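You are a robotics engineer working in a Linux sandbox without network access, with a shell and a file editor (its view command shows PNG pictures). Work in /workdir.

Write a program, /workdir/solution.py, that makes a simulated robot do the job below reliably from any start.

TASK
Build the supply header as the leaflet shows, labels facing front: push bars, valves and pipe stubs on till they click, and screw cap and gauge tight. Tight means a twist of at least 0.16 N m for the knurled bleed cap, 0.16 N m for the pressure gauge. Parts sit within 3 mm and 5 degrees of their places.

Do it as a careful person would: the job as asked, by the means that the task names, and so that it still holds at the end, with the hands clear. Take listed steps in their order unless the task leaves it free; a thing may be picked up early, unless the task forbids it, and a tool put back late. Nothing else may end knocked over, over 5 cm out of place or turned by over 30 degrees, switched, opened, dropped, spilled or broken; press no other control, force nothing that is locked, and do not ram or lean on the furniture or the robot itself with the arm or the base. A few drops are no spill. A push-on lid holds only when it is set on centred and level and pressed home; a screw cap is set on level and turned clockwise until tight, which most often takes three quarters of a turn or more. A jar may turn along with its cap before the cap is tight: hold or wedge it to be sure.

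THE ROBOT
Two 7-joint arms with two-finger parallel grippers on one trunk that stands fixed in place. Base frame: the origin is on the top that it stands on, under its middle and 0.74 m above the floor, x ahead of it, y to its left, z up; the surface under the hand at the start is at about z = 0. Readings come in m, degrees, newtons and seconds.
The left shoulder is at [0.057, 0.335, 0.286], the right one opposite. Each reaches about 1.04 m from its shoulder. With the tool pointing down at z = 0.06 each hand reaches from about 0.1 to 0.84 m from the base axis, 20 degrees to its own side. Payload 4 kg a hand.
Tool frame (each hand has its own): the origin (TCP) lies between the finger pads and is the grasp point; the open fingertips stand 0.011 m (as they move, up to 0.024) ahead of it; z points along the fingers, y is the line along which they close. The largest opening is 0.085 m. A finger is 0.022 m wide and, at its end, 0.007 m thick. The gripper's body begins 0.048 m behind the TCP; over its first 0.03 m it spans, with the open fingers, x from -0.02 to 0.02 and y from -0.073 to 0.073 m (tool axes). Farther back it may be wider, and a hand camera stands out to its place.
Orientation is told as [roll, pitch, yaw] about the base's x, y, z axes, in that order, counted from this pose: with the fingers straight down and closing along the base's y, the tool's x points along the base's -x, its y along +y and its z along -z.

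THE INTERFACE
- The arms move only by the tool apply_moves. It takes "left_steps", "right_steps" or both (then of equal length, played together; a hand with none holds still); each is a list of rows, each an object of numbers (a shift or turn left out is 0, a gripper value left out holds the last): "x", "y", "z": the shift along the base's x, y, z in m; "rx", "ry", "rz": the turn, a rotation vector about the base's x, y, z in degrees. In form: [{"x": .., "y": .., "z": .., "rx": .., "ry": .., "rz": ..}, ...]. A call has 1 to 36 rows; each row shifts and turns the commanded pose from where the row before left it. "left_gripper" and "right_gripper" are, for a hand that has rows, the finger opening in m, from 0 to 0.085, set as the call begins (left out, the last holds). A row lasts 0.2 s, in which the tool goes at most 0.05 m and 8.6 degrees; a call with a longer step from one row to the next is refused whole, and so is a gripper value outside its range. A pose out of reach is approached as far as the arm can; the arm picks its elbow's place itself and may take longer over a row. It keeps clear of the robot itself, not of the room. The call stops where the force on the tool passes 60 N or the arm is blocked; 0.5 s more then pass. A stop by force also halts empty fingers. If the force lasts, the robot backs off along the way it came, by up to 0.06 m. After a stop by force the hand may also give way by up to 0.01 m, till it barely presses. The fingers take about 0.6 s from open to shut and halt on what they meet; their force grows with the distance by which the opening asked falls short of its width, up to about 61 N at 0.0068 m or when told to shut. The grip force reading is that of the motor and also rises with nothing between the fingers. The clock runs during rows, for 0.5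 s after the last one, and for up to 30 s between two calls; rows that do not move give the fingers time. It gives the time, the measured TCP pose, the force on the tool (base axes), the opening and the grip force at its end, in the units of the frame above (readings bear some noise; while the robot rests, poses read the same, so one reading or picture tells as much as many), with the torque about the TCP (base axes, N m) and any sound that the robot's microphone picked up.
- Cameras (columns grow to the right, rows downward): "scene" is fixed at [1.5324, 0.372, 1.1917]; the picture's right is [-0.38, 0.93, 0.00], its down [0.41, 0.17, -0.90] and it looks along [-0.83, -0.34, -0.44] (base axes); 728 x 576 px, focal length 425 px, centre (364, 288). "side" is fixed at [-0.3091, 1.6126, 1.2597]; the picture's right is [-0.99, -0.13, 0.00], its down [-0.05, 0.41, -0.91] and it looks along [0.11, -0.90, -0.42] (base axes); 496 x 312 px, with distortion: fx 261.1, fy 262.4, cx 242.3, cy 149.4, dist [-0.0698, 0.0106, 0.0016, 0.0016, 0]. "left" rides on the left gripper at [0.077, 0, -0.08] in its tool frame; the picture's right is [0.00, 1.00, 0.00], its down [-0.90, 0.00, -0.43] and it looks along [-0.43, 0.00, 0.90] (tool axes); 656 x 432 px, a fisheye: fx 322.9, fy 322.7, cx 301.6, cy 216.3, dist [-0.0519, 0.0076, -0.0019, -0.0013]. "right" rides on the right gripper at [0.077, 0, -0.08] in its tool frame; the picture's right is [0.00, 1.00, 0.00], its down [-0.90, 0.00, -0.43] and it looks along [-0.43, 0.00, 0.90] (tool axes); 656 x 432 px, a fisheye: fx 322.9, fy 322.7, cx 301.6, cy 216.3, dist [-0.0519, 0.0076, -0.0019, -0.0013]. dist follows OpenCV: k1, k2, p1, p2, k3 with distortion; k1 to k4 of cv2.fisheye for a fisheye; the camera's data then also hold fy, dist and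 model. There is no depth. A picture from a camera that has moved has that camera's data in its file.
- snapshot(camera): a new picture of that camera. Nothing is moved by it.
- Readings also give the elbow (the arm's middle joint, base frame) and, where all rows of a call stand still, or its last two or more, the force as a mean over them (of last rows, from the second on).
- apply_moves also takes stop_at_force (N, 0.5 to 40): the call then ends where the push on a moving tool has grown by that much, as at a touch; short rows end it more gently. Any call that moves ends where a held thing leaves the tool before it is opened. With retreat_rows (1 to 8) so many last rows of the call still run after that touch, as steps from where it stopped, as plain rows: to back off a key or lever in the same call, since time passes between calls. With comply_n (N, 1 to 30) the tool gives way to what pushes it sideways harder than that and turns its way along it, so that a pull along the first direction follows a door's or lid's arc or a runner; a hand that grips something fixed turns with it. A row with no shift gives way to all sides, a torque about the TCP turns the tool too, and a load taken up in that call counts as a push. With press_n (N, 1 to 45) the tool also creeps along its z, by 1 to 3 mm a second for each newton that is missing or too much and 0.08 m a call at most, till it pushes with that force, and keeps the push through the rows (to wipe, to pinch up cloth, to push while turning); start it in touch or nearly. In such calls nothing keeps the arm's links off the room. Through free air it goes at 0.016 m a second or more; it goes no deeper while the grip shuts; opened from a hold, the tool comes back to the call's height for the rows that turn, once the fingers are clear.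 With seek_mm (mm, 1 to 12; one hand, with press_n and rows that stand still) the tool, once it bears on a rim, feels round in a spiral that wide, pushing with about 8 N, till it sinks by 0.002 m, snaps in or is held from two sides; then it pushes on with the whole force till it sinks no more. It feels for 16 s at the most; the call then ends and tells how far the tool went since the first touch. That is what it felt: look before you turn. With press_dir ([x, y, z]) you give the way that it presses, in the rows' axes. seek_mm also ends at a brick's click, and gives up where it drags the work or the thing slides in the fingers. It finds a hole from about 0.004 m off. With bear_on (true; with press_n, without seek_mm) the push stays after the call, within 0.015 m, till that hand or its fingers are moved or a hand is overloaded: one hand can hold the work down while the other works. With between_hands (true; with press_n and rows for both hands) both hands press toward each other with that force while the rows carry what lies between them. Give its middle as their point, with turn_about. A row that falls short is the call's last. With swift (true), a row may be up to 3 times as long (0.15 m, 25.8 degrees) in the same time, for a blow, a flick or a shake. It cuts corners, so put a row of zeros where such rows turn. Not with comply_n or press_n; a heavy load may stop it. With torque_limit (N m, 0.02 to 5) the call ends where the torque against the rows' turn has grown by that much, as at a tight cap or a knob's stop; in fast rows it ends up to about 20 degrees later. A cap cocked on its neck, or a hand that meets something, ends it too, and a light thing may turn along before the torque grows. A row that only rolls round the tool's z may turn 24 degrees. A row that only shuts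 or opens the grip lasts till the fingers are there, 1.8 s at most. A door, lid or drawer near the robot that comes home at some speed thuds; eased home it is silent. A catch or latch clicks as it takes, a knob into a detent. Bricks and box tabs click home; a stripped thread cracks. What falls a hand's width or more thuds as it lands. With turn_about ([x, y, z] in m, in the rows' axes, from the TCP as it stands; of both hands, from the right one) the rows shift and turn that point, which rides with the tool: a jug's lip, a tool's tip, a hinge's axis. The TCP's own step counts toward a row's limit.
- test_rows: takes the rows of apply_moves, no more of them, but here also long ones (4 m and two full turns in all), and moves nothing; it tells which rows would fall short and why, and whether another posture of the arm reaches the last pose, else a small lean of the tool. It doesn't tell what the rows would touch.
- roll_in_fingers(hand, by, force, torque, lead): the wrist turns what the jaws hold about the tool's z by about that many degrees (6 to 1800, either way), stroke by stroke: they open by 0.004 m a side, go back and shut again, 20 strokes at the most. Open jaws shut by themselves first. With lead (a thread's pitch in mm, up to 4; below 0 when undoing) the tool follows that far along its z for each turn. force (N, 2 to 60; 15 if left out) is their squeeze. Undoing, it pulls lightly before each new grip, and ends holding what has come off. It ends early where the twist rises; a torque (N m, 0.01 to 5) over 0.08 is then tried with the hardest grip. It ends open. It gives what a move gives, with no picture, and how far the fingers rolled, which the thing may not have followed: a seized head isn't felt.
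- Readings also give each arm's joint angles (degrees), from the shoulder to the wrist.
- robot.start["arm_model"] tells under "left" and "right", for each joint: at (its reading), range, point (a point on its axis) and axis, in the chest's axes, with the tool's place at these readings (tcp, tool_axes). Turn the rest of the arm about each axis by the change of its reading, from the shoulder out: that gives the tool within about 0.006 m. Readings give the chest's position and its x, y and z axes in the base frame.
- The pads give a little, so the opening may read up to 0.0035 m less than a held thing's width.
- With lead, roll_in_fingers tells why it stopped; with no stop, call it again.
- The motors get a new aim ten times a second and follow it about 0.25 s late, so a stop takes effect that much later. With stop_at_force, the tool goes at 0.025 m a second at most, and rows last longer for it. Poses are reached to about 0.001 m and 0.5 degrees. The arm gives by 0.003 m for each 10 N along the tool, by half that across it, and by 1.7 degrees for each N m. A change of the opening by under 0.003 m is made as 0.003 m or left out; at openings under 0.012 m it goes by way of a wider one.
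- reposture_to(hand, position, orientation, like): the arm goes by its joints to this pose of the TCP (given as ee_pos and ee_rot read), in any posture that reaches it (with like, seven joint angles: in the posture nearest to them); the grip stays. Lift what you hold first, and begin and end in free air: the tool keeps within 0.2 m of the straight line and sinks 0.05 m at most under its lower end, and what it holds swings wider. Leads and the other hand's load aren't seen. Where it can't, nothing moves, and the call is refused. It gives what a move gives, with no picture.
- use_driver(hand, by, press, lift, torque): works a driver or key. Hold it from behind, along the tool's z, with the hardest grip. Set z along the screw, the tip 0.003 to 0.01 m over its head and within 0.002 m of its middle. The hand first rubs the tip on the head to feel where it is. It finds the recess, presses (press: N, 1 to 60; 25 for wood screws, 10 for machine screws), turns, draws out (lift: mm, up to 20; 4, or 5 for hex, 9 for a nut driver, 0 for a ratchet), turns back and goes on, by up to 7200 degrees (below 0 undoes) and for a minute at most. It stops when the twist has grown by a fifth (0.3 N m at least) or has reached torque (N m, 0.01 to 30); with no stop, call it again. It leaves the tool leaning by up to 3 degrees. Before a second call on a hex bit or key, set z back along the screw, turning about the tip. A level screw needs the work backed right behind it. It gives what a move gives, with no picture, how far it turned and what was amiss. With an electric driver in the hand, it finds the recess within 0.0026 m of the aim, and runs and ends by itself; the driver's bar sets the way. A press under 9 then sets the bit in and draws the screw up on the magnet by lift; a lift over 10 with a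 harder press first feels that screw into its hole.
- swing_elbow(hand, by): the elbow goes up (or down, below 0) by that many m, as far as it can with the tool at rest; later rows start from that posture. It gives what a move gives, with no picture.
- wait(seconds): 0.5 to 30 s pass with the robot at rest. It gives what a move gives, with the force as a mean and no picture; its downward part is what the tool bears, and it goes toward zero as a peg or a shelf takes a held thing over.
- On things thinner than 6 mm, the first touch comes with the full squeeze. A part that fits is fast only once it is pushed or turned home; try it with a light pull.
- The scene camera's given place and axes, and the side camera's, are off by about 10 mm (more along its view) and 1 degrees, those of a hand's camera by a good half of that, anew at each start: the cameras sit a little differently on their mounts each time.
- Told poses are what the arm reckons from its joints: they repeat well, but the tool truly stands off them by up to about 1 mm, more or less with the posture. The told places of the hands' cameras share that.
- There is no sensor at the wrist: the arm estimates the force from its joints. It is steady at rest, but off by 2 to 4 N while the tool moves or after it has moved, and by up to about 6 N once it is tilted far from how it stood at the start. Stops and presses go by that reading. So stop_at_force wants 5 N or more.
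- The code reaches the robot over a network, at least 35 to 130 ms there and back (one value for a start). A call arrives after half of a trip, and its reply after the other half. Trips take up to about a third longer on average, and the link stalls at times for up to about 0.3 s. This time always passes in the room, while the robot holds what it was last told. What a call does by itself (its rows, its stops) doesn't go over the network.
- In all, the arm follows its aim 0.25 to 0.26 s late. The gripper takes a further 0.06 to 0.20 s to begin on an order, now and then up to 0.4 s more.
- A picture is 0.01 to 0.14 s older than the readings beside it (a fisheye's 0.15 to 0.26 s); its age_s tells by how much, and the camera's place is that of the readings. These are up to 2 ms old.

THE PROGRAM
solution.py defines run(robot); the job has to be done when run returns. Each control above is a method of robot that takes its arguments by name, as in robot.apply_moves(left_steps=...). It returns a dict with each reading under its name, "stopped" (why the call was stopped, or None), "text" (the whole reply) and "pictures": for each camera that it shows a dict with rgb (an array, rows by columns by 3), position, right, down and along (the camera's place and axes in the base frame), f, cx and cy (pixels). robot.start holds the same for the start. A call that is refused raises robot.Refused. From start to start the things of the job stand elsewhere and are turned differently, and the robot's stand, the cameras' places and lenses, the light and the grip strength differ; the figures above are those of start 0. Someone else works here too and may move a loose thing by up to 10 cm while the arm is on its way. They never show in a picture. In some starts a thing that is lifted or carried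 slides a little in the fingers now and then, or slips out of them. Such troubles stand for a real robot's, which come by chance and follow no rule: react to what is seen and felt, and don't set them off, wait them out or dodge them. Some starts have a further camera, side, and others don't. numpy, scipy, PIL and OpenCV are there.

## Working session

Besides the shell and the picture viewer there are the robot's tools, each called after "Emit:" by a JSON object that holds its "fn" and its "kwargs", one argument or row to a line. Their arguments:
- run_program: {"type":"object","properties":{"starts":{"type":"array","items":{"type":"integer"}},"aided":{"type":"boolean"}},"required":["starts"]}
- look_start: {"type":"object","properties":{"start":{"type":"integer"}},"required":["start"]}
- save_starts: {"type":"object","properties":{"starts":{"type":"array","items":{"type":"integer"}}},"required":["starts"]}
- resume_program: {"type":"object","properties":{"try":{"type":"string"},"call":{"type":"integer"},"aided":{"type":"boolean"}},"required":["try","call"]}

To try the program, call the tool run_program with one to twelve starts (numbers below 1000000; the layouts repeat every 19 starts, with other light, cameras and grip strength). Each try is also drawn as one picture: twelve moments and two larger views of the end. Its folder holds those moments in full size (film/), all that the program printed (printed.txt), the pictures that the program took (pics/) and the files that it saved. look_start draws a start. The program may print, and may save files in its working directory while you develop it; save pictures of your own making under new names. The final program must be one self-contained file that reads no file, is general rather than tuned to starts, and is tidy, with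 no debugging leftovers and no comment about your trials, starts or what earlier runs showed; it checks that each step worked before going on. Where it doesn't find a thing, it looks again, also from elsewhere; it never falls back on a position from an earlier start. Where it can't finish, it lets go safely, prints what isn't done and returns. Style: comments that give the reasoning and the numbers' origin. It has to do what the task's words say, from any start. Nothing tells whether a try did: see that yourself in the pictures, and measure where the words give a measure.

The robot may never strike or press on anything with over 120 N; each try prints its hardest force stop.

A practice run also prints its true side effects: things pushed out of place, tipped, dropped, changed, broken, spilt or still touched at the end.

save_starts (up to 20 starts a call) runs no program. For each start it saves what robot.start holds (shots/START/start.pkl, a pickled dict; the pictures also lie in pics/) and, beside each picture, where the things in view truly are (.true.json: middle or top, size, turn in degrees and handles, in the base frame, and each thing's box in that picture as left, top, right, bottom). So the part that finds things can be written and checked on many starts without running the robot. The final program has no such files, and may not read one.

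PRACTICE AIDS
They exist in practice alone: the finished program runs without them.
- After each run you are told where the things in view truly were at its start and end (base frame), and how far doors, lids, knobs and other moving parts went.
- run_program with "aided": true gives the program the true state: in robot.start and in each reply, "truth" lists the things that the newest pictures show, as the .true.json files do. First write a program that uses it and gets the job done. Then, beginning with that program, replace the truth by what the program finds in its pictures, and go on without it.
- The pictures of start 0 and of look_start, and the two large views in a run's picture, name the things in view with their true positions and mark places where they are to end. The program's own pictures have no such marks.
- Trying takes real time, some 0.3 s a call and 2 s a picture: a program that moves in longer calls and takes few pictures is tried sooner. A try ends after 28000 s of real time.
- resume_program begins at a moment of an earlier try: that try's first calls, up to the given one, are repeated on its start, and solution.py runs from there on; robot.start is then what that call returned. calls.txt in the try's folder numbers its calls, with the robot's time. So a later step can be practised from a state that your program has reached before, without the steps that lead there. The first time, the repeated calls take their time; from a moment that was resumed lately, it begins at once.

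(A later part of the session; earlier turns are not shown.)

```bash
cd /workdir; sed -n 520,1000p solution.py
```

```text
def gauge_shape():
    return Shape([lathe([(0, 27), (18, 27)], BRASS), lathe([(18, 41.8), (34, 41.8), (34.8, 40.2)], BLACK),
                  lathe([(34.3, 38.6), (34.9, 38.6)], WHITE)])


def fingertip(opening):
    """How far the fingertips stand ahead of the TCP: they swing on links 57 mm long."""
    return (np.sqrt(57 ** 2 - (opening / MM / 2 - 5.5) ** 2) - 32.5) * MM


@functools.cache
def hand_shape(opening):
    """Gripper, camera and wrist in the tool's frame, for an opening in whole mm."""
    inner, tip = opening / 2, fingertip(opening * MM) / MM
    finger = [(11, inner, tip), (11, inner + 7.5, tip), (11, inner + 13, tip - 7), (11, inner + 13, tip - 38),
              (11, inner, tip - 38)]
    links = [(13, inner, tip - 38), (14, inner + 31, tip - 42), (17, 63 + opening / 15, -60 - opening / 4),
             (19, 45, -88), (19, 3, -72)]
    solids = [Solid([(face * x, side * y, z) for x, y, z in piece for face in (1, -1)], BLACK)
              for piece in (finger, links) for side in (1, -1)]
    palm = ((20, -47), (42, -80), (38, -100))
    solids.append(Solid([(x, side * y, z) for x in (-16, 16) for side in (1, -1) for y, z in palm], BLACK))
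    wrist = [lathe([(-100, 78), (-310, 80)], BLACK), block((-56, -30), (-19, 19), (-119, -81), BLACK)]
    camera = [block((63, 100), (-20, 20), (-116, -80), BLACK), block((38, 85), (-30, 30), (-166, -100), BLACK)]
    return Shape(solids + wrist + camera)


class Kind:
    """A sort of part: its shape, the colours that mark it, and the ways in which it can rest."""

    def __init__(self, name, shape, marks, rests, yaws, is_round=False):
        self.name, self.shape, self.marks, self.yaws, self.round = name, shape, marks, yaws, is_round
        self.colours = sorted({solid.colour for solid in shape.solids})
        # Each rest is its pose on a level top, with the middle over the origin.
        self.rests = []
        for rest in rests:
            middle, lowest = carry(rest, shape.middle), carry(rest, shape.corners)[:, 2].min()
            self.rests.append(shift(-middle[0], -middle[1], rest[2, 3] - lowest) @ rest)


class Part(Thing):
    def __init__(self, kind, pose):
        super().__init__(kind.shape, pose)
        self.kind = kind
        self.measured = True    # not so once it has been set down


STANDING, LYING, HEADFIRST = np.eye(4), turn("x", 90), turn("x", 180)
BOARD = Kind("board", board_shape(), (RED, BLUE), [STANDING], range(0, 360, 6))
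RACK = Kind("rack", Shape([block((-47, 47), (-72, 72), (0, 24), WOOD)]), (), [STANDING], range(0, 180, 6))
BASES = (BOARD, RACK)
CAP = Kind("bleed cap", cap_shape(), (), [STANDING, LYING, HEADFIRST], range(0, 180, 20), is_round=True)
GAUGE = Kind("gauge", gauge_shape(), (WHITE,), [STANDING, LYING, HEADFIRST], range(0, 360, 20), is_round=True)
BAR, VALVE, STUB = {}, {}, {}
for hue, word in ((RED, "red"), (BLUE, "blue")):
    BAR[hue] = Kind(word + " bar", bar_shape(hue), (COPPER, hue), [STANDING, turn("y", 90), turn("y", -90)],
                    range(0, 360, 4))
    # A lying valve mostly rolls till its handle touches the top, 22 degrees below level; it can also
    # lie on the handle, or stop on the way.
    VALVE[hue] = Kind(word + " valve", valve_shape(hue), (hue,),
                      [STANDING, *(LYING @ turn("z", roll) for roll in (22, 158, 90, -34, -90, -146)), HEADFIRST],
                      range(0, 360, 12))
    # The rack's holes are 19 mm deep.
    STUB[hue] = Kind(word + " stub", stub_shape(hue), (hue,), [STANDING, shift(0, 0, -19 * MM), LYING],
                     range(0, 360, 10), is_round=True)


# ----------------------------------------------------------------------------------------------
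# Pictures, and fitting shapes to their edges
# ----------------------------------------------------------------------------------------------

# How each material shows in the three features of hues(), as a mixture fitted to sample pixels of it:
# weight, mean and spread. Most have several entries, for their lit, shaded and shiny sides.
COLOURS = [
    (GREY, 2.34, (0.0, 0.0, 0.06), (0.02, 0.02, 0.11)),
    (GREY, 0.66, (0.01, -0.02, -0.44), (0.02, 0.02, 0.16)),
    (WOOD, 0.59, (0.11, -0.2, 0.32), (0.04, 0.02, 0.1)),
    (WOOD, 0.59, (0.19, -0.28, 0.03), (0.02, 0.03, 0.19)),
    (WOOD, 0.32, (0.24, -0.34, -0.31), (0.02, 0.03, 0.29)),
    (BRASS, 0.42, (0.26, -0.68, -0.47), (0.02, 0.05, 0.24)),
    (BRASS, 0.29, (0.21, -0.52, -0.6), (0.03, 0.09, 0.27)),
    (BRASS, 0.24, (0.32, -0.78, -0.68), (0.03, 0.07, 0.21)),
    (BRASS, 0.06, (0.04, -0.21, 0.4), (0.04, 0.17, 0.12)),
    (COPPER, 0.26, (0.63, -0.54, -0.83), (0.06, 0.09, 0.15)),
    (COPPER, 0.04, (0.43, -0.37, -0.11), (0.08, 0.06, 0.21)),
    (RED, 0.35, (1.09, -0.13, -1.03), (0.16, 0.05, 0.4)),
    (RED, 0.34, (0.84, -0.31, -0.83), (0.17, 0.06, 0.2)),
    (RED, 0.31, (0.82, -0.06, -0.42), (0.14, 0.03, 0.2)),
    (BLUE, 0.38, (-0.19, 0.39, -0.41), (0.05, 0.05, 0.32)),
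    (BLUE, 0.33, (-0.39, 0.56, -0.84), (0.1, 0.09, 0.45)),
    (BLUE, 0.28, (0.04, 0.17, -0.75), (0.08, 0.1, 0.21)),
    (BLACK, 0.41, (0.04, -0.01, -0.42), (0.02, 0.02, 0.32)),
    (BLACK, 0.29, (0.07, -0.03, -1.14), (0.03, 0.03, 0.16)),
    (WHITE, 0.3, (0.03, -0.04, 0.41), (0.03, 0.02, 0.15)),
]


def hues(rgb, grey):
    """Log ratios red : green and blue : green, and log brightness, with the table as neutral."""
    red, green, blue = np.moveaxis(np.log(rgb / grey + 0.06), -1, 0)
    return np.stack([red - green, blue - green, (red + green + blue) / 3], axis=-1)


class View:
    """One picture of a hand's fisheye camera."""

    def __init__(self, picture, arm):
        self.arm = arm
        self.image = cv2.GaussianBlur(picture["rgb"].astype(np.float32), (0, 0), 0.6)
        axes = np.transpose([picture["right"], picture["down"], picture["along"]])
        self.told = shift(picture["position"])
        self.told[:3, :3] = Rotation.from_matrix(axes).as_matrix()
        self.focal = np.array([picture["f"], picture.get("fy", picture["f"])])
        self.centre = np.array([picture["cx"], picture["cy"]])
        self.lens = np.r_[np.asarray(picture["dist"])[::-1], 1.0]
        self.hand = [Thing(hand_shape(round(arm.opening / MM)), arm.pose)]
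        self.place()

    def place(self):
        """Takes over the latest estimate of how the camera sits on the hand."""
        self.pose = self.told @ stepped(np.eye(4), self.arm.mount)
        self.clear = ~self.covered(self.hand, 3)

    def pixels(self, points):
        local = carry(inverse(self.pose), points)
        aside = np.hypot(local[..., 0], local[..., 1]) + 1e-12
        off_axis = np.arctan2(aside, local[..., 2])
        scale = off_axis * np.polyval(self.lens, np.minimum(off_axis, 1.2) ** 2) / aside
        return local[..., :2] * scale[..., None] * self.focal + self.centre

    def shows(self, pixels):
        """Inside the frame and inside the lens's circle, which darkens from about 1.03 focal lengths."""
        size = np.array(self.image.shape[1::-1])
        return (((pixels > 2) & (pixels < size - 3)).all(axis=-1)
                & (np.linalg.norm((pixels - self.centre) / self.focal, axis=-1) < 1.0))

    def covered(self, things, grow):
        """The pixels that these things cover, with a border of so many pixels."""
        mask = np.zeros(self.image.shape[:2], np.uint8)
        for thing in things:
            for solid in thing.shape.solids:
                points = carry(thing.pose, solid.points)
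                ahead = (points - self.pose[:3, 3]) @ self.pose[:3, 2] > 0.02
                if ahead.any():
                    cv2.fillConvexPoly(mask, cv2.convexHull(np.int32(self.pixels(points[ahead]) + 0.5)), 1)
        return cv2.dilate(mask, np.ones((2 * grow + 1,) * 2, np.uint8)) > 0

    def find(self, points):
        """Row and column of the points that are neither out of the picture nor behind the hand."""
        pixels = self.pixels(points)
        seen = self.shows(pixels)
        columns, rows = np.int32(pixels[seen] + 0.5).T
        clear = self.clear[rows, columns]
        seen[seen] = clear
        return seen, (rows[clear], columns[clear])

    def colours(self, rgb):
        """How likely these pixel values are of each colour."""
        features = hues(rgb, self.arm.grey).astype(np.float32)
        odds = np.zeros(rgb.shape[:-1] + (8,), np.float32)
        for colour, weight, mean, spread in COLOURS:
            distance = (((features - np.float32(mean)) / np.float32(spread)) ** 2).sum(axis=-1)
            odds[..., colour] += weight / np.prod(spread) * (1 + distance / 6) ** -4.5
        odds[rgb.min(axis=-1) > 235] = np.eye(8)[WHITE]     # overexposed, so the ratios mean nothing
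        return odds / odds.sum(axis=-1, keepdims=True)

    def outline(self, thing, others):
        """Where the thing should show an edge between two colours.

        Gives the points, the shift in space that moves each one outward by a pixel, the colours
        inside and outside, and the solids that they belong to.
        """
        eye = self.pose[:3, 3]
        local_eye = carry(inverse(thing.pose), eye)
        found = []
        for index, solid in enumerate(thing.shape.solids):
            sight = solid.points - local_eye
            facing = np.einsum("nfk,nk->nf", solid.faces, sight)
            rim = facing[:, 0] * facing[:, 1] < 0
            out = np.cross(sight[rim], solid.along[rim])
            out *= np.sign(np.einsum("nfk,nk->n", solid.faces[rim], out))[:, None]
            # An edge that points at the camera is too short in the picture to be found.
            clear = np.linalg.norm(out, axis=1) > 0.15 * np.linalg.norm(sight[rim], axis=1)
            found.append(np.c_[solid.points[rim], out, np.full((rim.sum(), 2), (solid.colour, index))][clear])
        found = np.vstack(found)
        points = carry(thing.pose, found[:, :3])
        seen = self.shows(self.pixels(points))
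        found, points = found[seen], points[seen]
        distance = np.linalg.norm(points - eye, axis=1, keepdims=True)
        out = found[:, 3:6] @ thing.pose[:3, :3].T
        out *= distance / self.focal[0] / np.linalg.norm(out, axis=1, keepdims=True)
        rays = np.vstack([points + k * out - eye for k in (-0.3, -1.6, 0.3, 1.6)])
        rays /= np.linalg.norm(rays, axis=1, keepdims=True)
        depth, colour = (values.reshape(4, -1) for values in cast([thing] + others + self.hand, eye, rays))
        keep = ((colour[:2] == found[:, 6]).all(axis=0) & (colour[2] == colour[3]) & (colour[2] != colour[0])
                & (depth[0] > distance[:, 0] - 4 * MM) & (depth[3] > distance[:, 0] - 8 * MM))
        return points[keep], out[keep], colour[0, keep], colour[3, keep], found[keep, 7].astype(int)

    def edges(self, thing, others, reach):
        """Looks for the outline within so many pixels: points, outward steps, offsets and strengths."""
        points, out, inner, outer, _ = self.outline(thing, others)
        if not len(points):
            return points, out, np.zeros(0), np.zeros(0)
        steps = np.arange(-2 * int(reach) - 6, 2 * int(reach) + 7) / 2
        start = self.pixels(points)
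        lines = (start[:, None] + steps[:, None] * (self.pixels(points + out) - start)[:, None]).astype(np.float32)
        rgb = cv2.remap(self.image, lines[..., 0], lines[..., 1], cv2.INTER_LINEAR)
        odds, each = self.colours(rgb), np.arange(len(points))
        # The right colours 1 to 3 pixels to either side tell an edge from shadows and highlights ...
        side = ndimage.uniform_filter1d(odds[each, :, inner] - odds[each, :, outer], 5, axis=1)
        contrast = np.clip(side[:, 2:-10] - side[:, 10:-2], 0, None) / 2
        # ... and the steepest change of the pixel values tells where exactly it lies.
        slope = np.linalg.norm(rgb[:, 2:] - rgb[:, :-2], axis=2)[:, 4:-4]
        peak = (slope[:, 1:-1] >= slope[:, :-2]) & (slope[:, 1:-1] > slope[:, 2:])
        strength = contrast * peak * slope[:, 1:-1] / (slope[:, 1:-1] + 8)
        best = np.argmax(strength / (1 + (steps[6:-6] / reach) ** 2), axis=1)
        before, at, after = (slope[each, best + k] for k in range(3))
        fine = np.clip((after - before) / (2 * (2 * at - before - after) + 1e-6), -0.5, 0.5)
        return points, out, steps[6 + best] + fine / 2, strength[each, best]


def solve_step(rows, offsets, weights, slack, drift, scale):
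    """The change of the unknowns that meets the edges best, by reweighted least squares.

    An edge counts less from scale pixels off. The unknowns, which have changed by drift so far,
    are held near their first values with the standard deviations in slack.
    """
    step = np.zeros(len(slack))
    for _ in range(6):
        # Neighbouring edge points err alike, so each is taken as no better than one pixel.
        weighted = rows.T * weights / (1 + ((offsets - rows @ step) / scale) ** 2)
        step = np.linalg.solve(weighted @ rows + np.diag(slack ** -2.0), weighted @ offsets - drift / slack ** 2)
    return step


def fit(thing, others, views, slack, reaches=(8, 4, 2), frame=None):
    """Moves a thing onto its edges in the pictures, and tells which share of them it then meets.

    The slack (three in mm, three in degrees) is how far it may be off, in the axes and about the
    origin of the frame; left out, these are the base's axes at the thing's middle.
    """
    slack = np.r_[np.multiply(slack[:3], MM), np.radians(slack[3:])] + 1e-6
    frame = shift(thing.middle) if frame is None else frame
    first, drift = thing.pose, np.zeros(6)
    for reach in reaches:
        edges = [view.edges(thing, others, reach) for view in views]
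        points, out, offsets, strengths = map(np.concatenate, zip(*edges))
        across = out / (out ** 2).sum(axis=1, keepdims=True) @ frame[:3, :3]
        rows = np.c_[across, np.cross(carry(inverse(frame), points) - drift[:3], across)]
        step = solve_step(rows, offsets, strengths, slack, drift, reach / 3)
        drift += step
        thing.pose = frame @ stepped(np.eye(4), drift) @ inverse(frame) @ first
    return np.sum((strengths > 0.12) & (np.abs(offsets - rows @ step) < 1.2)) / (len(points) + 10)


def calibrate(things, views, reaches):
    """Fits the cameras' mounts together with the places and yaws of things that rest on the table."""
    arms = list(dict.fromkeys(view.arm for view in views))
    slack = np.r_[np.tile(np.r_[[5 * MM] * 3, [np.radians(0.6)] * 3], len(arms)),
                  np.tile([10 * MM, 10 * MM, np.radians(5)], len(things))]
    for reach in reaches:
        blocks = []
        for view, (index, thing) in itertools.product(views, enumerate(things)):
            points, out, offsets, strengths = view.edges(thing, [t for t in things if t is not thing], reach)
            across = out / (out ** 2).sum(axis=1, keepdims=True)
            rows = np.zeros((len(points), len(slack)))
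            column, own = 6 * arms.index(view.arm), across @ view.told[:3, :3]
            rows[:, column:column + 6] = -np.c_[own, np.cross((points - view.pose[:3, 3]) @ view.told[:3, :3], own)]
            column = 6 * len(arms) + 3 * index
            rows[:, column:column + 3] = np.c_[across[:, :2], np.cross(points - thing.middle, across)[:, 2]]
            blocks.append((rows, offsets, strengths))
        drift = np.r_[np.ravel([arm.mount for arm in arms]), np.zeros(3 * len(things))]
        step = solve_step(*map(np.concatenate, zip(*blocks)), slack, drift, reach / 3)
        for arm, change in zip(arms, step.reshape(-1, 3)[:2 * len(arms)].reshape(-1, 6)):
            arm.mount = arm.mount + change
        for view in views:
            view.place()
        for thing, (x, y, yaw) in zip(things, step[6 * len(arms):].reshape(-1, 3)):
            thing.pose = shift(thing.middle + [x, y, 0]) @ spin(yaw * UP) @ shift(-thing.middle) @ thing.pose


# ----------------------------------------------------------------------------------------------
# Finding things in a set of pictures
# ----------------------------------------------------------------------------------------------

TALLEST = 0.28      # the leaflet's height
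UNSEEN = 0.15       # anything else that no camera sees past; the neighbours' kits are 0.11 m high at most


def lattice(low, high, step):
    return np.stack(np.meshgrid(*(np.arange(a, b, step) for a, b in zip(low, high)), indexing="ij"), axis=-1)


def balance(views):
    """Learns how each camera shows the grey table, which fills most of the space before the robot."""
    ground = lattice((0.1, -0.3, 0), (0.46, 0.8, MM), 0.01).reshape(-1, 3)
    for arm in {view.arm for view in views}:
        rgb = np.vstack([view.image[view.find(ground)[1]] for view in views if view.arm is arm])
        tint = hues(rgb, np.median(rgb, axis=0))[:, :2]
        plain = np.linalg.norm(tint - np.median(tint, axis=0), axis=1) < 0.08
        arm.grey = np.percentile(rgb[plain], 60, axis=0)     # above the median, because of the shadows


@functools.cache
def template(kind, rest):
    """What a cloud holds round a thing that rests in this way.

    Gives a few points well inside it and then, for all its colours together and for each mark,
    points with the share of twelve eyes above it that would see these colours along their rays.
    """
    thing = Thing(kind.shape, kind.rests[rest])
    top = Thing(Shape([block((-300, 300), (-300, 300), (-30, 0), GREY)]), np.eye(4))
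    low, high = thing.corners.min(axis=0) * [1, 1, 0], thing.corners.max(axis=0)
    step = (np.prod(high - low) / 4000) ** (1 / 3)
    points = lattice(low - [0.012, 0.012, -0.002], high + [0.012, 0.012, 0.005], step).reshape(-1, 3)
    points = np.random.default_rng(0).permutation(points)
    seen = []
    for azimuth in range(0, 360, 30):
        eye = carry(turn("z", azimuth), np.array([0.25 if azimuth % 60 else 0.1, 0, 0.3]))
        seen.append(cast([thing, top], eye, (points - eye) / np.linalg.norm(points - eye, axis=1, keepdims=True))[1])
    samples = []
    for colours in [kind.colours] + [[mark] for mark in kind.marks]:
        share = np.isin(seen, colours).mean(axis=0)
        chosen = np.flatnonzero(share > 0 if samples else share >= 0)[:400]
        samples.append((colours, points[chosen], share[chosen]))
    return points[np.isin(seen, kind.colours).all(axis=0)][:24], samples


class Cloud:
    """For each cell of space over the table: the share of the pictures that show each colour there.

    A colour that all the pictures agree on belongs to a thing at that very place, whereas the prints
    on the leaflet and all else behind a cell differ from one picture to the next.
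    """

    def __init__(self, views, low, high, step):
        self.low, self.step = np.array(low), step
        self.points = lattice(low, high, step)
        self.shares = np.zeros(self.points.shape[:3] + (8,), np.float32)
        count = np.zeros(self.points.shape[:3], np.float32)
        for view in views:
            seen, where = view.find(self.points)
            # Far and slanting views say less: their weight halves at 0.35 m.
            weight = 1 / (1 + (np.linalg.norm(self.points[seen] - view.pose[:3, 3], axis=1) / 0.35) ** 4)
            self.shares[seen] += cv2.blur(view.colours(view.image), (3, 3))[where] * np.float32(weight)[:, None]
            count[seen] += weight
        self.shares /= count[..., None] + 0.1

    def cells(self, points):
        index = np.int32((points - self.low) / self.step + 0.5)
        return tuple(np.clip(index[..., k], 0, self.shares.shape[k] - 1) for k in range(3))

    def guesses(self, kind, rest, spots):
        """The best distinct poses for this rest on any of these spots, each with a likeness up to 1."""
        inside, samples = template(kind, rest)
        layers = [self.shares[..., colours].sum(axis=-1) for colours, _, _ in samples]
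        spots = spots[layers[0][self.cells(spots + inside.mean(axis=0) * UP)] > 0.35]
        yaws = kind.yaws[:1] if kind.round and abs(kind.rests[rest][2, 2]) > 0.9 else kind.yaws
        found = []
        for yaw in yaws:
            spun = turn("z", yaw)
            places = spots[(layers[0][self.cells(spots[:, None] + carry(spun, inside))] > 0.35).mean(axis=1) > 0.75]
            likeness = np.ones(len(places))
            for layer, (_, points, share) in zip(layers, samples):
                there = layer[self.cells(places[:, None] + carry(spun, points))]
                if layer is layers[0]:
                    # The share has to fall off round the thing too, which it doesn't on a wide surface.
                    there, share = there - there.mean(axis=1, keepdims=True), share - share.mean()
                    likeness *= 2 * there @ share / ((there ** 2).sum(axis=1) + share @ share)
                else:
                    # How much of a mark shows depends on the views, so only its pattern counts.
                    most = np.linalg.norm(there, axis=1) * np.linalg.norm(share)
                    likeness *= np.sqrt((there @ share + 1) / (most + 3))
            found.append(np.c_[likeness, places, np.full(len(places), yaw)])
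        found, best = np.vstack(found), []
        while len(found) and len(best) < 16:
            top = found[np.argmax(found[:, 0])]
            best.append((top[0], Part(kind, shift(top[1:4]) @ turn("z", top[4]) @ kind.rests[rest])))
            found = found[(np.linalg.norm(found[:, 1:3] - top[1:3], axis=1) > 0.015)
                          | (np.abs(wrapped(found[:, 4] - top[4])) > 50)]
        return best


def nearest_views(views, thing, count):
    showing = [view for view in views if view.find(thing.middle[None])[0][0]]
    return sorted(showing, key=lambda view: np.linalg.norm(view.pose[:3, 3] - thing.middle))[:count]


def agreement(part, others, views):
    """How well (0 to 1) the pictures show a part's colours where it would have them, and only there."""
    samples = template(part.kind, 0)[1]
    points = carry(part.pose @ inverse(part.kind.rests[0]), np.vstack([points for _, points, _ in samples]))
    drawn, shown = [np.zeros((0, 8))], [np.zeros((0, 8))]
    for view in views:
        seen, where = view.find(points)
        rays = points[seen] - view.pose[:3, 3]
        rays /= np.linalg.norm(rays, axis=1, keepdims=True)
        depth, colour = cast([part], view.pose[:3, 3], rays)
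        other_depth, other_colour = cast(others, view.pose[:3, 3], rays)
        # Where something else of like colour shows instead, the pixel says nothing about this part.
        telling = (depth < other_depth) | ~np.isin(other_colour, part.kind.colours)
        # Nor does a dial that is turned away from the light, and so is as grey as the table.
        telling &= (colour != WHITE) | (part.pose[2, 2] > 0.7)
        drawn.append(np.eye(8)[np.where(depth < other_depth, colour, GREY)[telling]])
        shown.append(view.colours(view.image[where][telling]))
    drawn, shown, overlaps = np.vstack(drawn), np.vstack(shown), []
    for colours, _, _ in samples:
        due, there = (pixels[:, colours].sum(axis=1) for pixels in (drawn, shown))
        # A twentieth of the pixels are put down to the wrong colour, so a hidden mark tells nothing.
        doubt = 8 + 0.05 * drawn[:, part.kind.colours].sum()
        overlaps.append((2 * due @ there + doubt) / (due.sum() + there.sum() + doubt + 2))
    return np.prod(overlaps) ** (1 / len(overlaps))


def handle_turn(valve, others, views):
    """How far to turn a valve about its axis to have its handle where the pictures show it.

    A fit of edges finds the handle only from some 15 degrees off, so here it is tried all round. A place
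    gains where the handle's colour shows and loses where it doesn't; a hidden one does neither.
    """
    *body, _, handle = valve.shape.solids
    things, yaws = others + [Thing(Shape(body), valve.pose)], np.arange(-180, 180, 5)
    inside = handle.middle + 0.7 * (handle.points - handle.middle)
    points = np.array([carry(valve.pose @ turn("z", yaw), inside) for yaw in yaws])
    scores = -np.interp(np.abs(yaws), (0, 30, 180), (0, 0.1, 0.11))    # of like places, the nearest
    for view in views:
        (seen, where), eye, votes = view.find(points), view.pose[:3, 3], np.zeros(points.shape[:2])
        distance = np.linalg.norm(points[seen] - eye, axis=1)
        depth, colour = cast(things, eye, (points[seen] - eye) / distance[:, None])
        shown = view.colours(view.image[where])[:, handle.colour]
        votes[seen] = (shown - 0.35) * ((depth > distance) & (colour != handle.colour))
        scores += votes.mean(axis=1)
    return yaws[np.argmax(scores)]


def fit_part(part, others, views, *how):
    """A fit, which is done over if an upright valve's handle then shows somewhere else."""
    edges = fit(part, others, views, *how)
    if part.kind in VALVE.values() and abs(part.pose[2, 2]) > 0.9:
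        yaw = handle_turn(part, others, views)
        if abs(yaw) > 10:
            part.pose = part.pose @ turn("z", yaw)
            edges = fit(part, others, views, *how)
    return edges


def settle(part, others, views, fallen):
    """Fits a guess, and gives its shares of edges and colours met.

    It rests level, unless it may have fallen and fits clearly better rolled or propped on something.
    """
    edges = fit_part(part, others, views, (6, 6, 0, 0, 0, 12))
    if fallen and edges < 0.75:
        free = Part(part.kind, part.pose)
        free_edges = fit(free, others, views, (6, 6, 6, 20, 20, 12), (12, 8, 6, 4, 2))
        if free_edges > edges + 0.1 and free.corners[:, 2].min() > -2 * MM:
            part.pose, edges = free.pose, free_edges
    return edges, agreement(part, others, views)


def slid(part, others, view, pads):
    """A held part's pose as a picture shows it: it may have slid along the pads or swung between them."""
    near = Part(part.kind, part.pose)
    edges = fit(near, others, [view], (0.3, 0.3, 5, 0.3, 8, 1), (8, 4, 2, 2), pads)
    colours = agreement(near, others, [view])
    if edges > 0.5 or colours > 0.8:
        # Seen from one side only, less than this can't be told from the error of the fit.
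        return near.pose if edges > 0.5 and not close(pads, near.pose @ inverse(part.pose) @ pads, 3, 5) else part.pose
    # It isn't near where it was, or is poorly lit: only a clearly better fit farther off tells which.
    tries = [(edges * colours + 0.2, part.pose)]
    for x, z in itertools.product(range(-30, 31, 10), range(0, 31, 10)):
        far = Part(part.kind, pads @ shift(x * MM, 0, z * MM) @ inverse(pads) @ part.pose)
        met = fit(far, others, [view], (5, 0.3, 5, 0.3, 12, 1), (16, 8, 4, 2, 2), pads)
        tries.append((met * agreement(far, others, [view]), far.pose))
    return max(tries, key=lambda entry: entry[0])[1]


def tell_ends(cap, others, views):
    """Turns a cap end for end if most pictures call for that, as its outline is the same either way."""
    around, radii = np.meshgrid(np.radians(range(0, 360, 20)), np.arange(3, 12.1, 0.5))
```

```bash
cd /workdir; sed -n 1000,1500p solution.py
```

```text
    around, radii = np.meshgrid(np.radians(range(0, 360, 20)), np.arange(3, 12.1, 0.5))
    face = np.stack([radii * np.cos(around), radii * np.sin(around), np.full(radii.shape, CAP_HEIGHT)], axis=-1) * MM
    flipped, votes = cap.pose @ shift(0, 0, CAP_HEIGHT * MM) @ HEADFIRST, 0
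    for view, (pose, side) in itertools.product(views, ((cap.pose, 1), (flipped, -1))):
        points, eye = carry(pose, face).reshape(-1, 3), view.pose[:3, 3]
        (seen, where), distance = view.find(points), np.linalg.norm(points - eye, axis=1)
        if (seen.all() and angle(eye - cap.middle, pose[:3, 2]) < 60
                and (cast(others, eye, (points - eye) / distance[:, None])[0] > distance).all()):
            light = np.log(view.image[where].sum(axis=1) + 10).reshape(radii.shape)
            # The wall of the bore (13 mm wide) is darker than the rim by 0.2 at least; the closed end is even to 0.1.
            contrast = np.median(light[radii[:, 0] > 8.9].mean(axis=0) - light[radii[:, 0] < 7.6].min(axis=0))
            votes += side * np.sign(contrast - 0.15)
    if votes > 0:
        cap.pose = flipped


def search(cloud, views, wanted, known, fallen=False):
    """Finds parts of one shape, apart from the known things; the wanted kinds are listed as often as they occur."""
    spots = cloud.points[:, :, 0].reshape(-1, 3).copy()
    spots[:, 2] = Relief(known).under(spots)
    # The board and the rack stand on the table; a part may also be on one of them.
    spots = spots[spots[:, 2] < (MM if wanted[0] in BASES else 0.025)]
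    guesses = [guess for kind in dict.fromkeys(wanted) for rest in range(len(kind.rests))
               for guess in cloud.guesses(kind, rest, spots)]
    guesses = [part for likeness, part in sorted(guesses, key=lambda guess: -guess[0]) if likeness > 0.25]
    found, misses = [], 0
    while len(found) < len(wanted) and misses < 6:
        guesses = [part for part in guesses if nearest_views(views, part, 1)
                   and not any(part.overlaps(other) for other in known + found
                               if (other.kind in BASES) == (part.kind in BASES))]
        if not guesses:
            break
        # The best guess and its rivals for the same place are each fitted; the pictures then decide.
        rivals = [part for part in guesses if part.overlaps(guesses[0])][:8]
        near = nearest_views(views, rivals[0], 6)
        edges, colours = np.transpose([settle(part, known + found, near, fallen) for part in rivals])
        best = np.argmax(colours ** 2 * edges)
        # True parts rate over 0.6 in both, look-alikes meet a quarter of the edges at most. The board
        # is looked for before the cameras are calibrated, when few edges can meet.
        if colours[best] > 0.5 and (edges[best] > 0.4 or wanted[0] is BOARD):
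            found.append(rivals[best])
        else:
            guesses, misses = [part for part in guesses if part not in rivals], misses + 1
    if wanted == [CAP] and found:
        tell_ends(found[0], known, nearest_views(views, found[0], 9))
    if len(set(wanted)) > 1 and found:
        # Red and blue are dealt out together, which also settles a bar that lies on its label.
        likeness = [[agreement(Part(kind, part.pose), known, nearest_views(views, part, 6)) for kind in wanted]
                    for part in found]
        found = [Part(wanted[j], found[i].pose) for i, j in zip(*linear_sum_assignment(likeness, maximize=True))]
    return found


class Relief:
    """How high things stand over each cell of the table: whatever is above that can come straight down."""

    CORNER, CELL, SIZE = np.array([-0.3, -0.9]), 2 * MM, (620, 1100)

    def __init__(self, things, others=0.0):
        heights = np.zeros(self.SIZE, np.float32)
        solids = [carry(thing.pose, solid.corners) for thing in things for solid in thing.shape.solids]
        for corners in sorted(solids, key=lambda corners: corners[:, 2].max()):
            outline = cv2.convexHull(np.int32(16 * (corners[:, 1::-1] - self.CORNER[::-1]) / self.CELL))
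            cv2.fillConvexPoly(heights, outline, float(corners[:, 2].max()), shift=4)
        self.maps = {0: np.maximum(heights, others)}

    def under(self, points, margin=0):
        """The height under each point, with all things grown by so many mm sideways and a third of that up."""
        if margin not in self.maps:
            disc = cv2.getStructuringElement(cv2.MORPH_ELLIPSE, (margin + 1, margin + 1))
            self.maps[margin] = cv2.dilate(self.maps[0] + np.float32(self.maps[0] > 0) * (margin / 3 * MM), disc)
        cells = np.clip(np.int32((points[..., :2] - self.CORNER) / self.CELL + 0.5), 0, np.subtract(self.SIZE, 1))
        return self.maps[margin][cells[..., 0], cells[..., 1]]

    def gap(self, points, margin):
        """By how much these points clear everything within so many mm of them."""
        return np.min(points[:, 2] - self.under(points, margin))


def carve(views, known):
    """The heights, cell by cell of a relief, of all that is not known: the leaflet, a neighbour's things.

    Space is free wherever a camera looks through it at the bare table. A spot of the table counts as
    bare only if it is grey from most sides, as one picture alone may take a shaded sheet for it.
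    """
    step = 4 * Relief.CELL
    far_corner = Relief.CORNER + np.multiply(Relief.SIZE, Relief.CELL) - MM
    ground = lattice((*Relief.CORNER, 0), (*far_corner, MM), step)[:, :, 0]
    plain, votes = [], np.zeros(ground.shape[:2] + (3,))
    for view in views:
        colours = cv2.blur(view.colours(view.image), (3, 3))
        plain.append((colours[..., GREY] > 0.4) | view.covered(known, 3))
        seen, where = view.find(ground)
        weight = 1 / (1 + (np.linalg.norm(ground[seen] - view.pose[:3, 3], axis=1) / 0.45) ** 4)
        votes[seen] += weight[:, None] * np.c_[plain[-1][where], colours[where][:, WHITE], np.ones(len(weight))]
    bare, white = votes[..., 0] > 0.55 * votes[..., 2] + 0.05, votes[..., 1] / (votes[..., 2] + 0.01)
    # A leaflet hides all the table behind it, but leans back by 29 degrees from its foot. It is white
    # but for its prints, which a closing by 25 cells (0.2 m) takes in.
    leaflet = ndimage.maximum_filter(ndimage.grey_closing(ndimage.uniform_filter(white, 9), (9, 25)) > 0.12, 9)
    heights, rise = np.zeros(bare.shape), np.zeros(bare.shape[1])
    for row in range(len(bare)):
        rise = np.where(bare[row], 0, rise + step / np.tan(np.radians(29)))
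        heights[row] = np.where(leaflet[row], np.minimum(rise, TALLEST), UNSEEN * ~bare[row])
    for z in np.arange(step, TALLEST, step):
        cells = np.argwhere(heights > z)
        points = ground[tuple(cells.T)] + z * UP
        for view, grey in zip(views, plain):
            eye = view.pose[:3, 3]
            seen, where = view.find(points)
            behind = eye + (points[seen] - eye) * eye[2] / max(eye[2] - z, MM)
            behind = np.clip(np.int32((behind[:, :2] - Relief.CORNER) / step + 0.5), 0, np.subtract(bare.shape, 1))
            heights[tuple(cells[seen][grey[where] & bare[tuple(behind.T)]].T)] = z
    # One step high is a seam or a shadow. What is left gets a step more all round, for the coarse cells.
    heights = ndimage.maximum_filter(np.where(heights > step, heights + step, 0), 2)
    return np.float32(heights.repeat(4, axis=0).repeat(4, axis=1))


# ----------------------------------------------------------------------------------------------
# The bench: what stands where
# ----------------------------------------------------------------------------------------------

# Camera places for one arm's half of a survey: x, distance sideways from the board, z, the tool's
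# yaw from the arm's own direction, and its pitch. The yaws stay within one turn of the wrist.
# The second round looks from other sides and farther afield.
LOOKOUTS = (((0.27, 0.27, 0.32, -60, 15), (0.27, 0.0, 0.31, -60, 5), (0.42, 0.05, 0.34, -180, 15),
             (0.38, 0.27, 0.33, -180, 10), (0.22, 0.24, 0.32, -300, 10), (0.27, 0.0, 0.3, -300, 15)),
            ((0.2, 0.42, 0.35, -60, 20), (0.33, 0.15, 0.32, -90, 10), (0.42, -0.05, 0.35, -150, 20),
             (0.42, 0.38, 0.36, -180, 20), (0.44, 0.17, 0.35, -220, 20), (0.24, 0.1, 0.33, -290, 20),
             (0.3, 0.35, 0.34, -300, 5)))
CAMERA = shift(0.077, 0, -0.08)     # in the tool's frame
GROUPS = ([RACK], [*BAR.values()], [*VALVE.values()] * 3, [GAUGE], [*STUB.values()] * 3, [CAP])


class Bench:
    """The arms, and all that is known of the things before them."""

    def __init__(self, robot):
        self.robot = robot
        self.arms = Arm(robot, "right"), Arm(robot, "left")
        self.board, self.fitted, self.loose, self.clutter = None, [], [], 0.0
        self.rounds = itertools.cycle(LOOKOUTS)
        # The arms' feet and the mast between them are as grey as the table, so no picture finds them.
        column = Shape([lathe([(0, 100), (TALLEST / MM, 100)], GREY)])
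        self.feet = [Thing(column, shift(foot * [1, 1, 0])) for foot in (*(arm.shoulder for arm in self.arms), UP)]

    def things(self, but=None):
        return [thing for thing in [self.board] + self.fitted + self.loose if thing is not but]

    def relief(self, but=None):
        return Relief(self.things(but) + self.feet, self.clutter)

    def use(self, arm):
        """The other arm keeps out of the way while this one works."""
        self.arms[arm is self.arms[0]].park()

    def look(self, arm):
        # A fisheye's picture is up to 0.26 s old, and the arm takes as long to come to rest.
        arm.read(self.robot.wait(seconds=0.5))
        return View(self.robot.snapshot(camera=arm.name)["pictures"][arm.name], arm)

    def tour(self, middle):
        """Pictures of both hands' cameras all round this y."""
        views, lookouts = [], next(self.rounds)
        for arm in sorted(self.arms, key=lambda arm: arm.parked):
            self.use(arm)
            for x, aside, z, yaw, pitch in lookouts:
                place = np.array([x, middle + np.sign(arm.shoulder[1]) * aside, z])
                outward = (place - arm.shoulder) * [1, 1, 0]
                # Neither too near the arm's own shoulder nor too far from it.
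                reach = np.linalg.norm(outward)
                place += outward * (np.clip(reach, 0.24, 0.52) / reach - 1)
                try:
                    arm.travel(tool_pose(place, arm.azimuth(place) + yaw, pitch) @ inverse(CAMERA), 0.22, grip=0.085)
                except Trouble as trouble:
                    continue    # the other pictures will do
                views.append(self.look(arm))
        if len({view.arm for view in views}) < 2:
            raise Trouble("an arm could not go round for pictures")
        return views

    @staticmethod
    def find_board(views):
        balance(views)
        cloud = Cloud(views, (0.05, -0.5, 0), (0.55, 0.9, 0.05), 6 * MM)
        return next(iter(search(cloud, views, [BOARD], [])), None)

    def survey(self, seats):
        """Finds afresh all that is not yet fitted. The first time, that also calibrates the cameras.

        An attempt that failed may have left a part on one of the seats (kinds and poses) that are due.
        """
        first = self.board is None
        if first:
            glimpse = self.find_board([View(self.robot.start["pictures"][arm.name], arm) for arm in self.arms])
            views = self.tour(glimpse.middle[1] if glimpse else np.mean([arm.home[1, 3] for arm in self.arms]))
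            self.board = self.find_board(views)
            if self.board is None:
                raise Trouble("the board is not to be seen")
            calibrate([self.board], views, (12, 8, 4, 2, 2))
        else:
            views = self.tour(self.board.middle[1])
        y = self.board.middle[1]
        cloud = Cloud(views, (0.0, y - 0.55, 0), (0.56, y + 0.55, 0.08), 3.5 * MM)
        self.loose, perched = [], []
        for kind, seat in seats:
            part, near = Part(kind, raised(seat, 5 * MM)), nearest_views(views, Part(kind, seat), 6)
            edges = fit_part(part, self.things(), near, (1, 1, 8, 1, 1, 5 * (kind in VALVE.values())), (14, 8, 4, 2))
            if edges > 0.4 and agreement(part, self.things(), near) > 0.6:
                (perched if kind is CAP else self.loose).append(part)
        for group in GROUPS:
            wanted = list(group)
            for part in self.fitted + self.loose:
                if part.kind in wanted:
                    wanted.remove(part.kind)
            if wanted:
                self.loose += search(cloud, views, wanted, self.things(), fallen=not first and group != [RACK])
        # A bare nipple looks much like a cap, so one that is seen there counts only if there is no other.
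        if not any(part.kind is CAP for part in self.loose):
            self.loose += perched
        if first:
            calibrate(self.things(), views, (3, 2))
        self.clutter = carve(views, self.things())

    def confirm(self, view, spot, but):
        """Nothing that stood within a hand's reach of this spot has since been moved, perhaps into the way."""
        for part in self.loose:
            if part is not but and np.linalg.norm((part.middle - spot)[:2]) < 0.18:
                # A part that is there rates over 0.5 even from the worst side, one that is gone about 0.1.
                likeness = agreement(part, self.things(but=part), [view])
                if likeness < 0.3:
                    raise Trouble(f"a {part.kind.name} is no longer where it was")

    def locate(self, part, view):
        """Fits a loose part in a picture from above it; one that was set down may have rocked or turned."""
        others, upright, tries = self.things(but=part), abs(part.pose[2, 2]) > 0.9, []
        slack = (3, 3, 0.3, 0, 0, 0 if part.kind.round and upright else 4)
        for x, y in itertools.product((0,) if part.measured else (0, -7, 7), repeat=2):
            other = Part(part.kind, shift(x * MM, y * MM, 0) @ part.pose)
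            edges = fit_part(other, others, [view], slack, (10, 5, 2))
            tries.append((edges, agreement(other, others, [view]), other.pose))
        edges, colours, pose = max(tries, key=lambda entry: entry[0] * entry[1] ** 2)
        # A part that is there rates over 0.5 in both, the bare table under 0.3.
        if edges < 0.35 or colours < 0.5:
            raise Trouble(f"the {part.kind.name} is no longer where it was")
        part.pose = pose
        if part.kind is CAP and not part.measured:
            tell_ends(part, others, [view])
        part.measured = True

    def sight_header(self, view, but):
        """Shifts the header to where this picture has it, which takes up the arm's own error there."""
        header = [self.board] + self.fitted
        whole = Group(header)
        edges = fit(whole, self.loose, [view], (1.5, 1.5, 1, 0.05, 0.05, 0.2), (5, 2, 2), frame=shift(but.pose[:3, 3]))
        for thing in header:
            thing.pose = whole.pose @ thing.pose

    def measure(self, part, view):
        """How well a seated part's colours agree, how far above its pose it stands, and by how much it is turned."""
        others, other = self.things(but=part), Part(part.kind, part.pose)
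        fit_part(other, others, [view], (0.2, 0.2, 4, 0, 0, 8 * (part.kind in VALVE.values())), (10, 5, 2), part.pose)
        error = inverse(part.pose) @ other.pose
        return agreement(other, others, [view]), error[2, 3], heading(error[:3, 0])


# ----------------------------------------------------------------------------------------------
# Grasps, and the way from where a part rests to its seat
# ----------------------------------------------------------------------------------------------

HOVER = 0.08    # this far above a grasp the fingertips clear the tallest part, and the camera sees it well
LIFT = 0.03     # a part is then out of the rack's holes or the clips
# Costs only rank the choices: about 1 is an easy move, 3 a tight or awkward one.
DETOUR = 6      # setting a part down on the way, which is worth it to avoid a tight squeeze at both ends
FIT, SET_DOWN, TIP_UP, TURN, SHOVE = range(5)


class Grasp:
    """A way to hold a part. It is firm if the part can be pushed or screwed home in it.

    The fingers close level across the frame's z axis and reach depth mm beyond the pivot; the hand is
    tilted about the line along which they close.
    """

    def __init__(self, kind, pivot, depth, azimuth, tilt, firm=False, frame=STANDING, cost=0.0):
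        tips = (frame @ shift(np.multiply(pivot, MM)) @ turn("z", azimuth) @ turn("y", tilt) @ HAND_DOWN
                @ shift(0, 0, depth * MM))
        points = carry(inverse(tips), np.vstack([solid.points for solid in kind.shape.solids]))
        # What lies between the pads (22 x 38 mm) decides the width, a valve's handle too.
        between_pads = ((np.abs(points[:, 0]) < 12 * MM) & (points[:, 2] < 0.5 * MM) & (points[:, 2] > -38 * MM)
                        & (np.abs(points[:, 1]) < 42.5 * MM))
        low, high = points[between_pads, 1].min(), points[between_pads, 1].max()
        self.width, self.opening = high - low, high - low + 12 * MM
        self.pose = tips @ shift(0, (low + high) / 2, -fingertip(self.width))
        self.firm = firm and abs(low + high) < MM
        # The hand as it comes down, and the fingertips once more, as they stand farther out when shut.
        hand, shut = (hand_shape(round(opening / MM)) for opening in (self.opening, self.width))
        self.skin = np.vstack([hand.skin, shut.skin[shut.skin[:, 2] > fingertip(self.opening)]])
        points = carry(inverse(self.pose), kind.shape.skin)
        self.clear = not any((points @ solid.planes[:, :3].T + solid.planes[:, 3] < MM).all(axis=1).any()
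                             for solid in hand.solids)
        # A valve's turn is measured best with its handle on the camera's side.
        self.cost = cost + (kind in VALVE.values() and self.firm and self.pose[0, 0] > 0)


def deepest(height, lean):
    """How far leaning fingers may reach beyond a point at this height, and stay 2.5 mm off the top."""
    return (height - 2.5 - 11 * abs(np.sin(np.radians(lean)))) / np.cos(np.radians(lean))


def sides(kind):
    """The azimuths from which a lying part is taken: a valve has its handle under a pad, or between them."""
    return (0,) if kind.round else (0, 68, 112, 180, 248, 292)


@functools.cache
def grasps(kind):
    """All the grasps in which a part of this kind can be carried."""
    found = []
    if kind in BAR.values():
        # Between the two middle spigots, which is at its centre of mass: as it stands, and on either side.
        for azimuth, tilt in itertools.product((90, 270), (0, 15, -15, 30, -30)):
            found.append(Grasp(kind, (0, 0, 16), deepest(15, tilt), azimuth, tilt, firm=True))
            found += [Grasp(kind, (0, 0, 3), deepest(15, tilt), azimuth, tilt,
                            frame=shift(0, 0, 13 * MM) @ turn("y", side)) for side in (90, -90)]
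        return [grasp for grasp in found if grasp.clear]
    # From above. A valve is taken by both collars if there is room, since it then can't cock in the
    # fingers; beside the gauge there may be room for no more than the fingertips. Turned by over
    # 20 degrees, a pad would catch its handle.
    if kind in VALVE.values():
        pivot, depths, tilts, azimuths = 42, (25, 21, 9, 4), range(-30, 31, 15), (0, 17, -17, 180, 197, 163)
    elif kind in STUB.values():
        pivot, depths, tilts, azimuths = 56, (19,), range(-30, 31, 10), (0,)
    else:
        pivot, depths, tilts, azimuths = (9, (7,), (0,), (0,)) if kind is CAP else (26, (11,), (0,), (0,))
    for depth, azimuth, tilt in itertools.product(depths, azimuths, tilts):
        found.append(Grasp(kind, (0, 0, pivot), depth, azimuth, tilt, firm=True, cost=(depths[0] - depth) ** 2 / 120))
    # From the side or aslant, as it can be held while it lies, with the hand either way round.
    length, radius = kind.shape.corners[:, 2].max() / MM, kind.shape.corners[:, 1].max() / MM
    for azimuth, tilt, flip in itertools.product(sides(kind), range(30, 136, 15), (0, 1)):
        pivot = length / 2 + min(8.5, length / 2.5) * np.cos(np.radians(tilt))
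        found.append(Grasp(kind, (0, 0, pivot), deepest(radius, 90 - tilt), azimuth + 180 * flip, tilt * (-1) ** flip))
    # Upside down, by its foot.
    found += [Grasp(kind, (0, 0, 7), 6, 0, tilt) for tilt in (165, 180, 195) if kind not in STUB.values()]
    # To get it away from something that it stands or lies against: off the pads' middle, near one end,
    # or across both ends.
    for aside, (pivot, tilt) in itertools.product((6, -6), ((length - 9, 0), (9, 180))):
        found.append(Grasp(kind, (aside, 0, pivot), 5, 0, tilt, cost=4))
    for azimuth, tilt, flip, pivot in itertools.product(sides(kind), (60, 90, 120), (0, 1), (9, length - 9)):
        if length > 50:
            found.append(Grasp(kind, (0, 0, pivot), deepest(radius, 90 - tilt), azimuth + 180 * flip,
                               tilt * (-1) ** flip, cost=4))
    for azimuth, flip, aside in itertools.product(sides(kind), (0, 180), (0, 0.9, -0.9)):
        found.append(Grasp(kind, (0, aside * radius, 0), deepest(radius, 15), 90 + flip, 0, cost=3 * abs(aside),
                           frame=shift(0, 0, length / 2 * MM) @ turn("z", azimuth) @ turn("y", 90)))
    return [grasp for grasp in found if grasp.clear]


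def crowding(relief, points):
    """What it costs to have these points of the hand there: the nearer to other things, the more."""
    if relief.gap(points, 2) < 0.5 * MM:
        return np.inf
    return sum(cost for margin, cost in ((6, 3), (12, 1), (24, 0.5)) if relief.gap(points, margin) < 0.5 * MM)


def effort(arm, tool):
    """What it costs an arm to come down to this pose.

    An arm is stiffest in the middle of its reach. Its wrist is at its ends with the hand turned
    straight away from its shoulder, and within about 0.13 m of the other shoulder the arms would meet.
    """
    if not (arm.reaches(tool) and arm.reaches(raised(tool, HOVER))):
        return np.inf
    wrist = arm.wrist_at(tool)
    outward = abs(wrapped(heading(-tool[:3, 0]) - arm.azimuth(wrist)))
    apart = min(np.linalg.norm((point - arm.shoulder * [1, -1, 1])[:2]) for point in (wrist, tool[:3, 3]))
    return (np.interp(arm.stretch(tool), (0.25, 0.265, 0.3, 0.6, 0.72), (4, 0.9, 0.2, 0.2, 1.4))
            + np.interp(outward, (0, 25, 180), (3, 0.4, 0)) + np.interp(apart, (0.11, 0.2), (9, 0)))


def handiest(choices, bench):
    """The arm and the pose that are easiest, out of pairs of a cost and a pose of the tool."""
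    cost, arm, tool = min(((cost + effort(arm, tool) + arm.parked, arm, tool)
                           for (cost, tool), arm in itertools.product(choices, bench.arms)), key=lambda entry: entry[0])
    if cost == np.inf:
        raise Trouble(f"neither arm gets to {tool[:3, 3].round(3)}")
    return arm, tool


def squared(kind, pose):
    """A bar that has come to rest rolled is turned onto its nearest face as the pads close on it."""
    if kind not in BAR.values():
        return pose
    axis, roll = shift(0, 0, 13 * MM), heading(pose[2, [2, 0]])
    return pose @ axis @ turn("y", (roll + 45) % 90 - 45) @ inverse(axis)


class Place:
    """A pose of a part, with the cost and the tool's pose for holding it there by each arm and grasp."""

    def __init__(self, kind, pose, arms, relief, is_seat=False):
        self.pose, self.is_seat = pose, is_seat
        self.costs, self.tools = np.full((len(arms), len(grasps(kind))), np.inf), {}
        pose = squared(kind, pose)
        if kind not in BAR.values() and abs(pose[2, 2]) < 0.8:
            # However a lying part is rolled, it is taken as from the nearest of its sides.
            pose = pose @ turn("z", min((wrapped(heading(pose[2]) - side) for side in sides(kind)), key=abs))
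        spins = [pose @ turn("z", spun) for spun in (range(0, 360, 15) if kind.round else (0,))]
        for (g, grasp), spun in itertools.product(enumerate(grasps(kind)), spins):
            tool = spun @ grasp.pose
            # The fingers close level, so that they come down on either side of the part.
            if abs(tool[2, 1]) > 0.1 or tool[2, 2] > -0.45 or (is_seat and not grasp.firm):
                continue
            efforts = [effort(arm, tool) for arm in arms]
            if min(efforts) == np.inf:
                continue
            room, lean = crowding(relief, carry(tool, grasp.skin)), (angle(tool[:3, 2], -UP) / 30) ** 2
            # At a seat the neighbours are known to 1 mm and fixed, but an upright hand pushes straightest.
            cost = 0.4 * room + 2 * lean if is_seat else room + lean
            for a in np.flatnonzero(np.add(efforts, cost) < self.costs[:, g]):
                self.costs[a, g], self.tools[a, g] = efforts[a] + cost, tool


def free_places(kind, bench, relief, counts):
    """So many poses for each of a kind's rests (by its index), on the table or the board, with room all round."""
    y = bench.board.middle[1]
    spots = lattice((0.13, y - 0.34, 0), (0.46, y + 0.35, MM), 0.02).reshape(-1, 3)
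    spots[:, 2] = relief.under(spots)
    spots = spots[(spots[:, 2] < (BOARD_TOP + 1) * MM) & (relief.under(spots, 24) < spots[:, 2] + 9 * MM)]
    places = []
    for index, count in counts.items():
        rest, fitting = kind.rests[index], []
        skin = carry(rest, kind.shape.skin[::3])
        for choice in np.random.default_rng(0).permutation(len(spots) * 12)[:3000]:
            if len(fitting) == count:
                break
            pose = shift(spots[choice // 12]) @ turn("z", 30 * (choice % 12))
            points, top = carry(pose, skin), pose[2, 3]
            if (np.abs(relief.under(points) - top).max() < MM and relief.under(points, 12).max() < top + 5 * MM
                    and points[:, 2].min() > top - MM):
                fitting.append(pose @ rest)
        for pose in fitting:
            places.append(Place(kind, pose, bench.arms, relief))
            places[-1].costs += sum(relief.gap(carry(raised(pose, 0.014), kind.shape.skin), margin) < 0
                                    for margin in (20, 36))
    return places


def resting_places(part, bench, relief):
    """Places to set a part down: standing, lying and, if that is how it is now, upside down."""
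    kind = part.kind
    counts = ({0: 60, 2: 30} if kind in STUB.values() else {0: 60, 1: 30} if kind.round else
              {0: 150 if kind in VALVE.values() else 100, 1: 40, 2: 40})
    if part.pose[2, 2] < -0.9:
        counts[-1] = 30
    return free_places(kind, bench, relief, counts)


def safe_height(arm, start, end, relief, load=np.zeros((0, 3))):
    """No higher than it takes to pass 20 mm over all that is within 36 mm of the way.

    A load gets 15 mm more, as it can slide down by almost the pads' length and still be held.
    """
    points = np.vstack([hand_shape(85).skin, load])
    path = [start] + arm.arc(start, end, False) + arm.arc(start, end, True)
    return max(pose[2, 3] - relief.gap(carry(pose, points), 36) for pose in path) + (23 if len(load) else 8) * MM


class Move:
    """One arm takes a part in one grasp, and brings it through these poses of the tool to the goal."""

    def __init__(self, how, cost, part, arm, grasp, tools, goal):
        self.how, self.cost, self.part, self.arm, self.grasp = how, cost, part, arm, grasp
        self.tools, self.origin, self.goal, self.path = tools, part.pose, goal, None

    def possible(self, bench):
        """Looks for a path that the arm can go in one posture, as changing it would swing the load high and fast."""
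        arm, start, end, paths = self.arm, self.tools[0], self.tools[-1], [self.tools]
        if self.how in (FIT, SET_DOWN):
            load = carry(inverse(start) @ self.origin, self.part.shape.skin)
            height = safe_height(arm, raised(start, LIFT), raised(end, LIFT), bench.relief(but=self.part), load)
            ends = [arm.aloft(raised(tool, LIFT), height) for tool in (start, end)]
            paths = [[start, ends[0]] + arm.arc(*ends, long_way) + [end] for long_way in (False, True)]
        for self.path in paths:
            if arm.postures([raised(start, HOVER)] + self.path, 7):
                return True
            self.cost += 1      # turning the long way round
        return False


def cheapest(moves, bench):
    """The best of the moves that the arms can make, or None."""
    best = None
    for move in sorted(moves, key=lambda move: move.cost)[:80]:
        bound = best.cost if best else np.inf
        if move.cost < bound and move.possible(bench) and move.cost < bound:
            best = move
    return best


def carries(part, here, places, onward, bench):
    """For each arm and grasp, the best of the moves to these places, from which going on costs onward."""
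```

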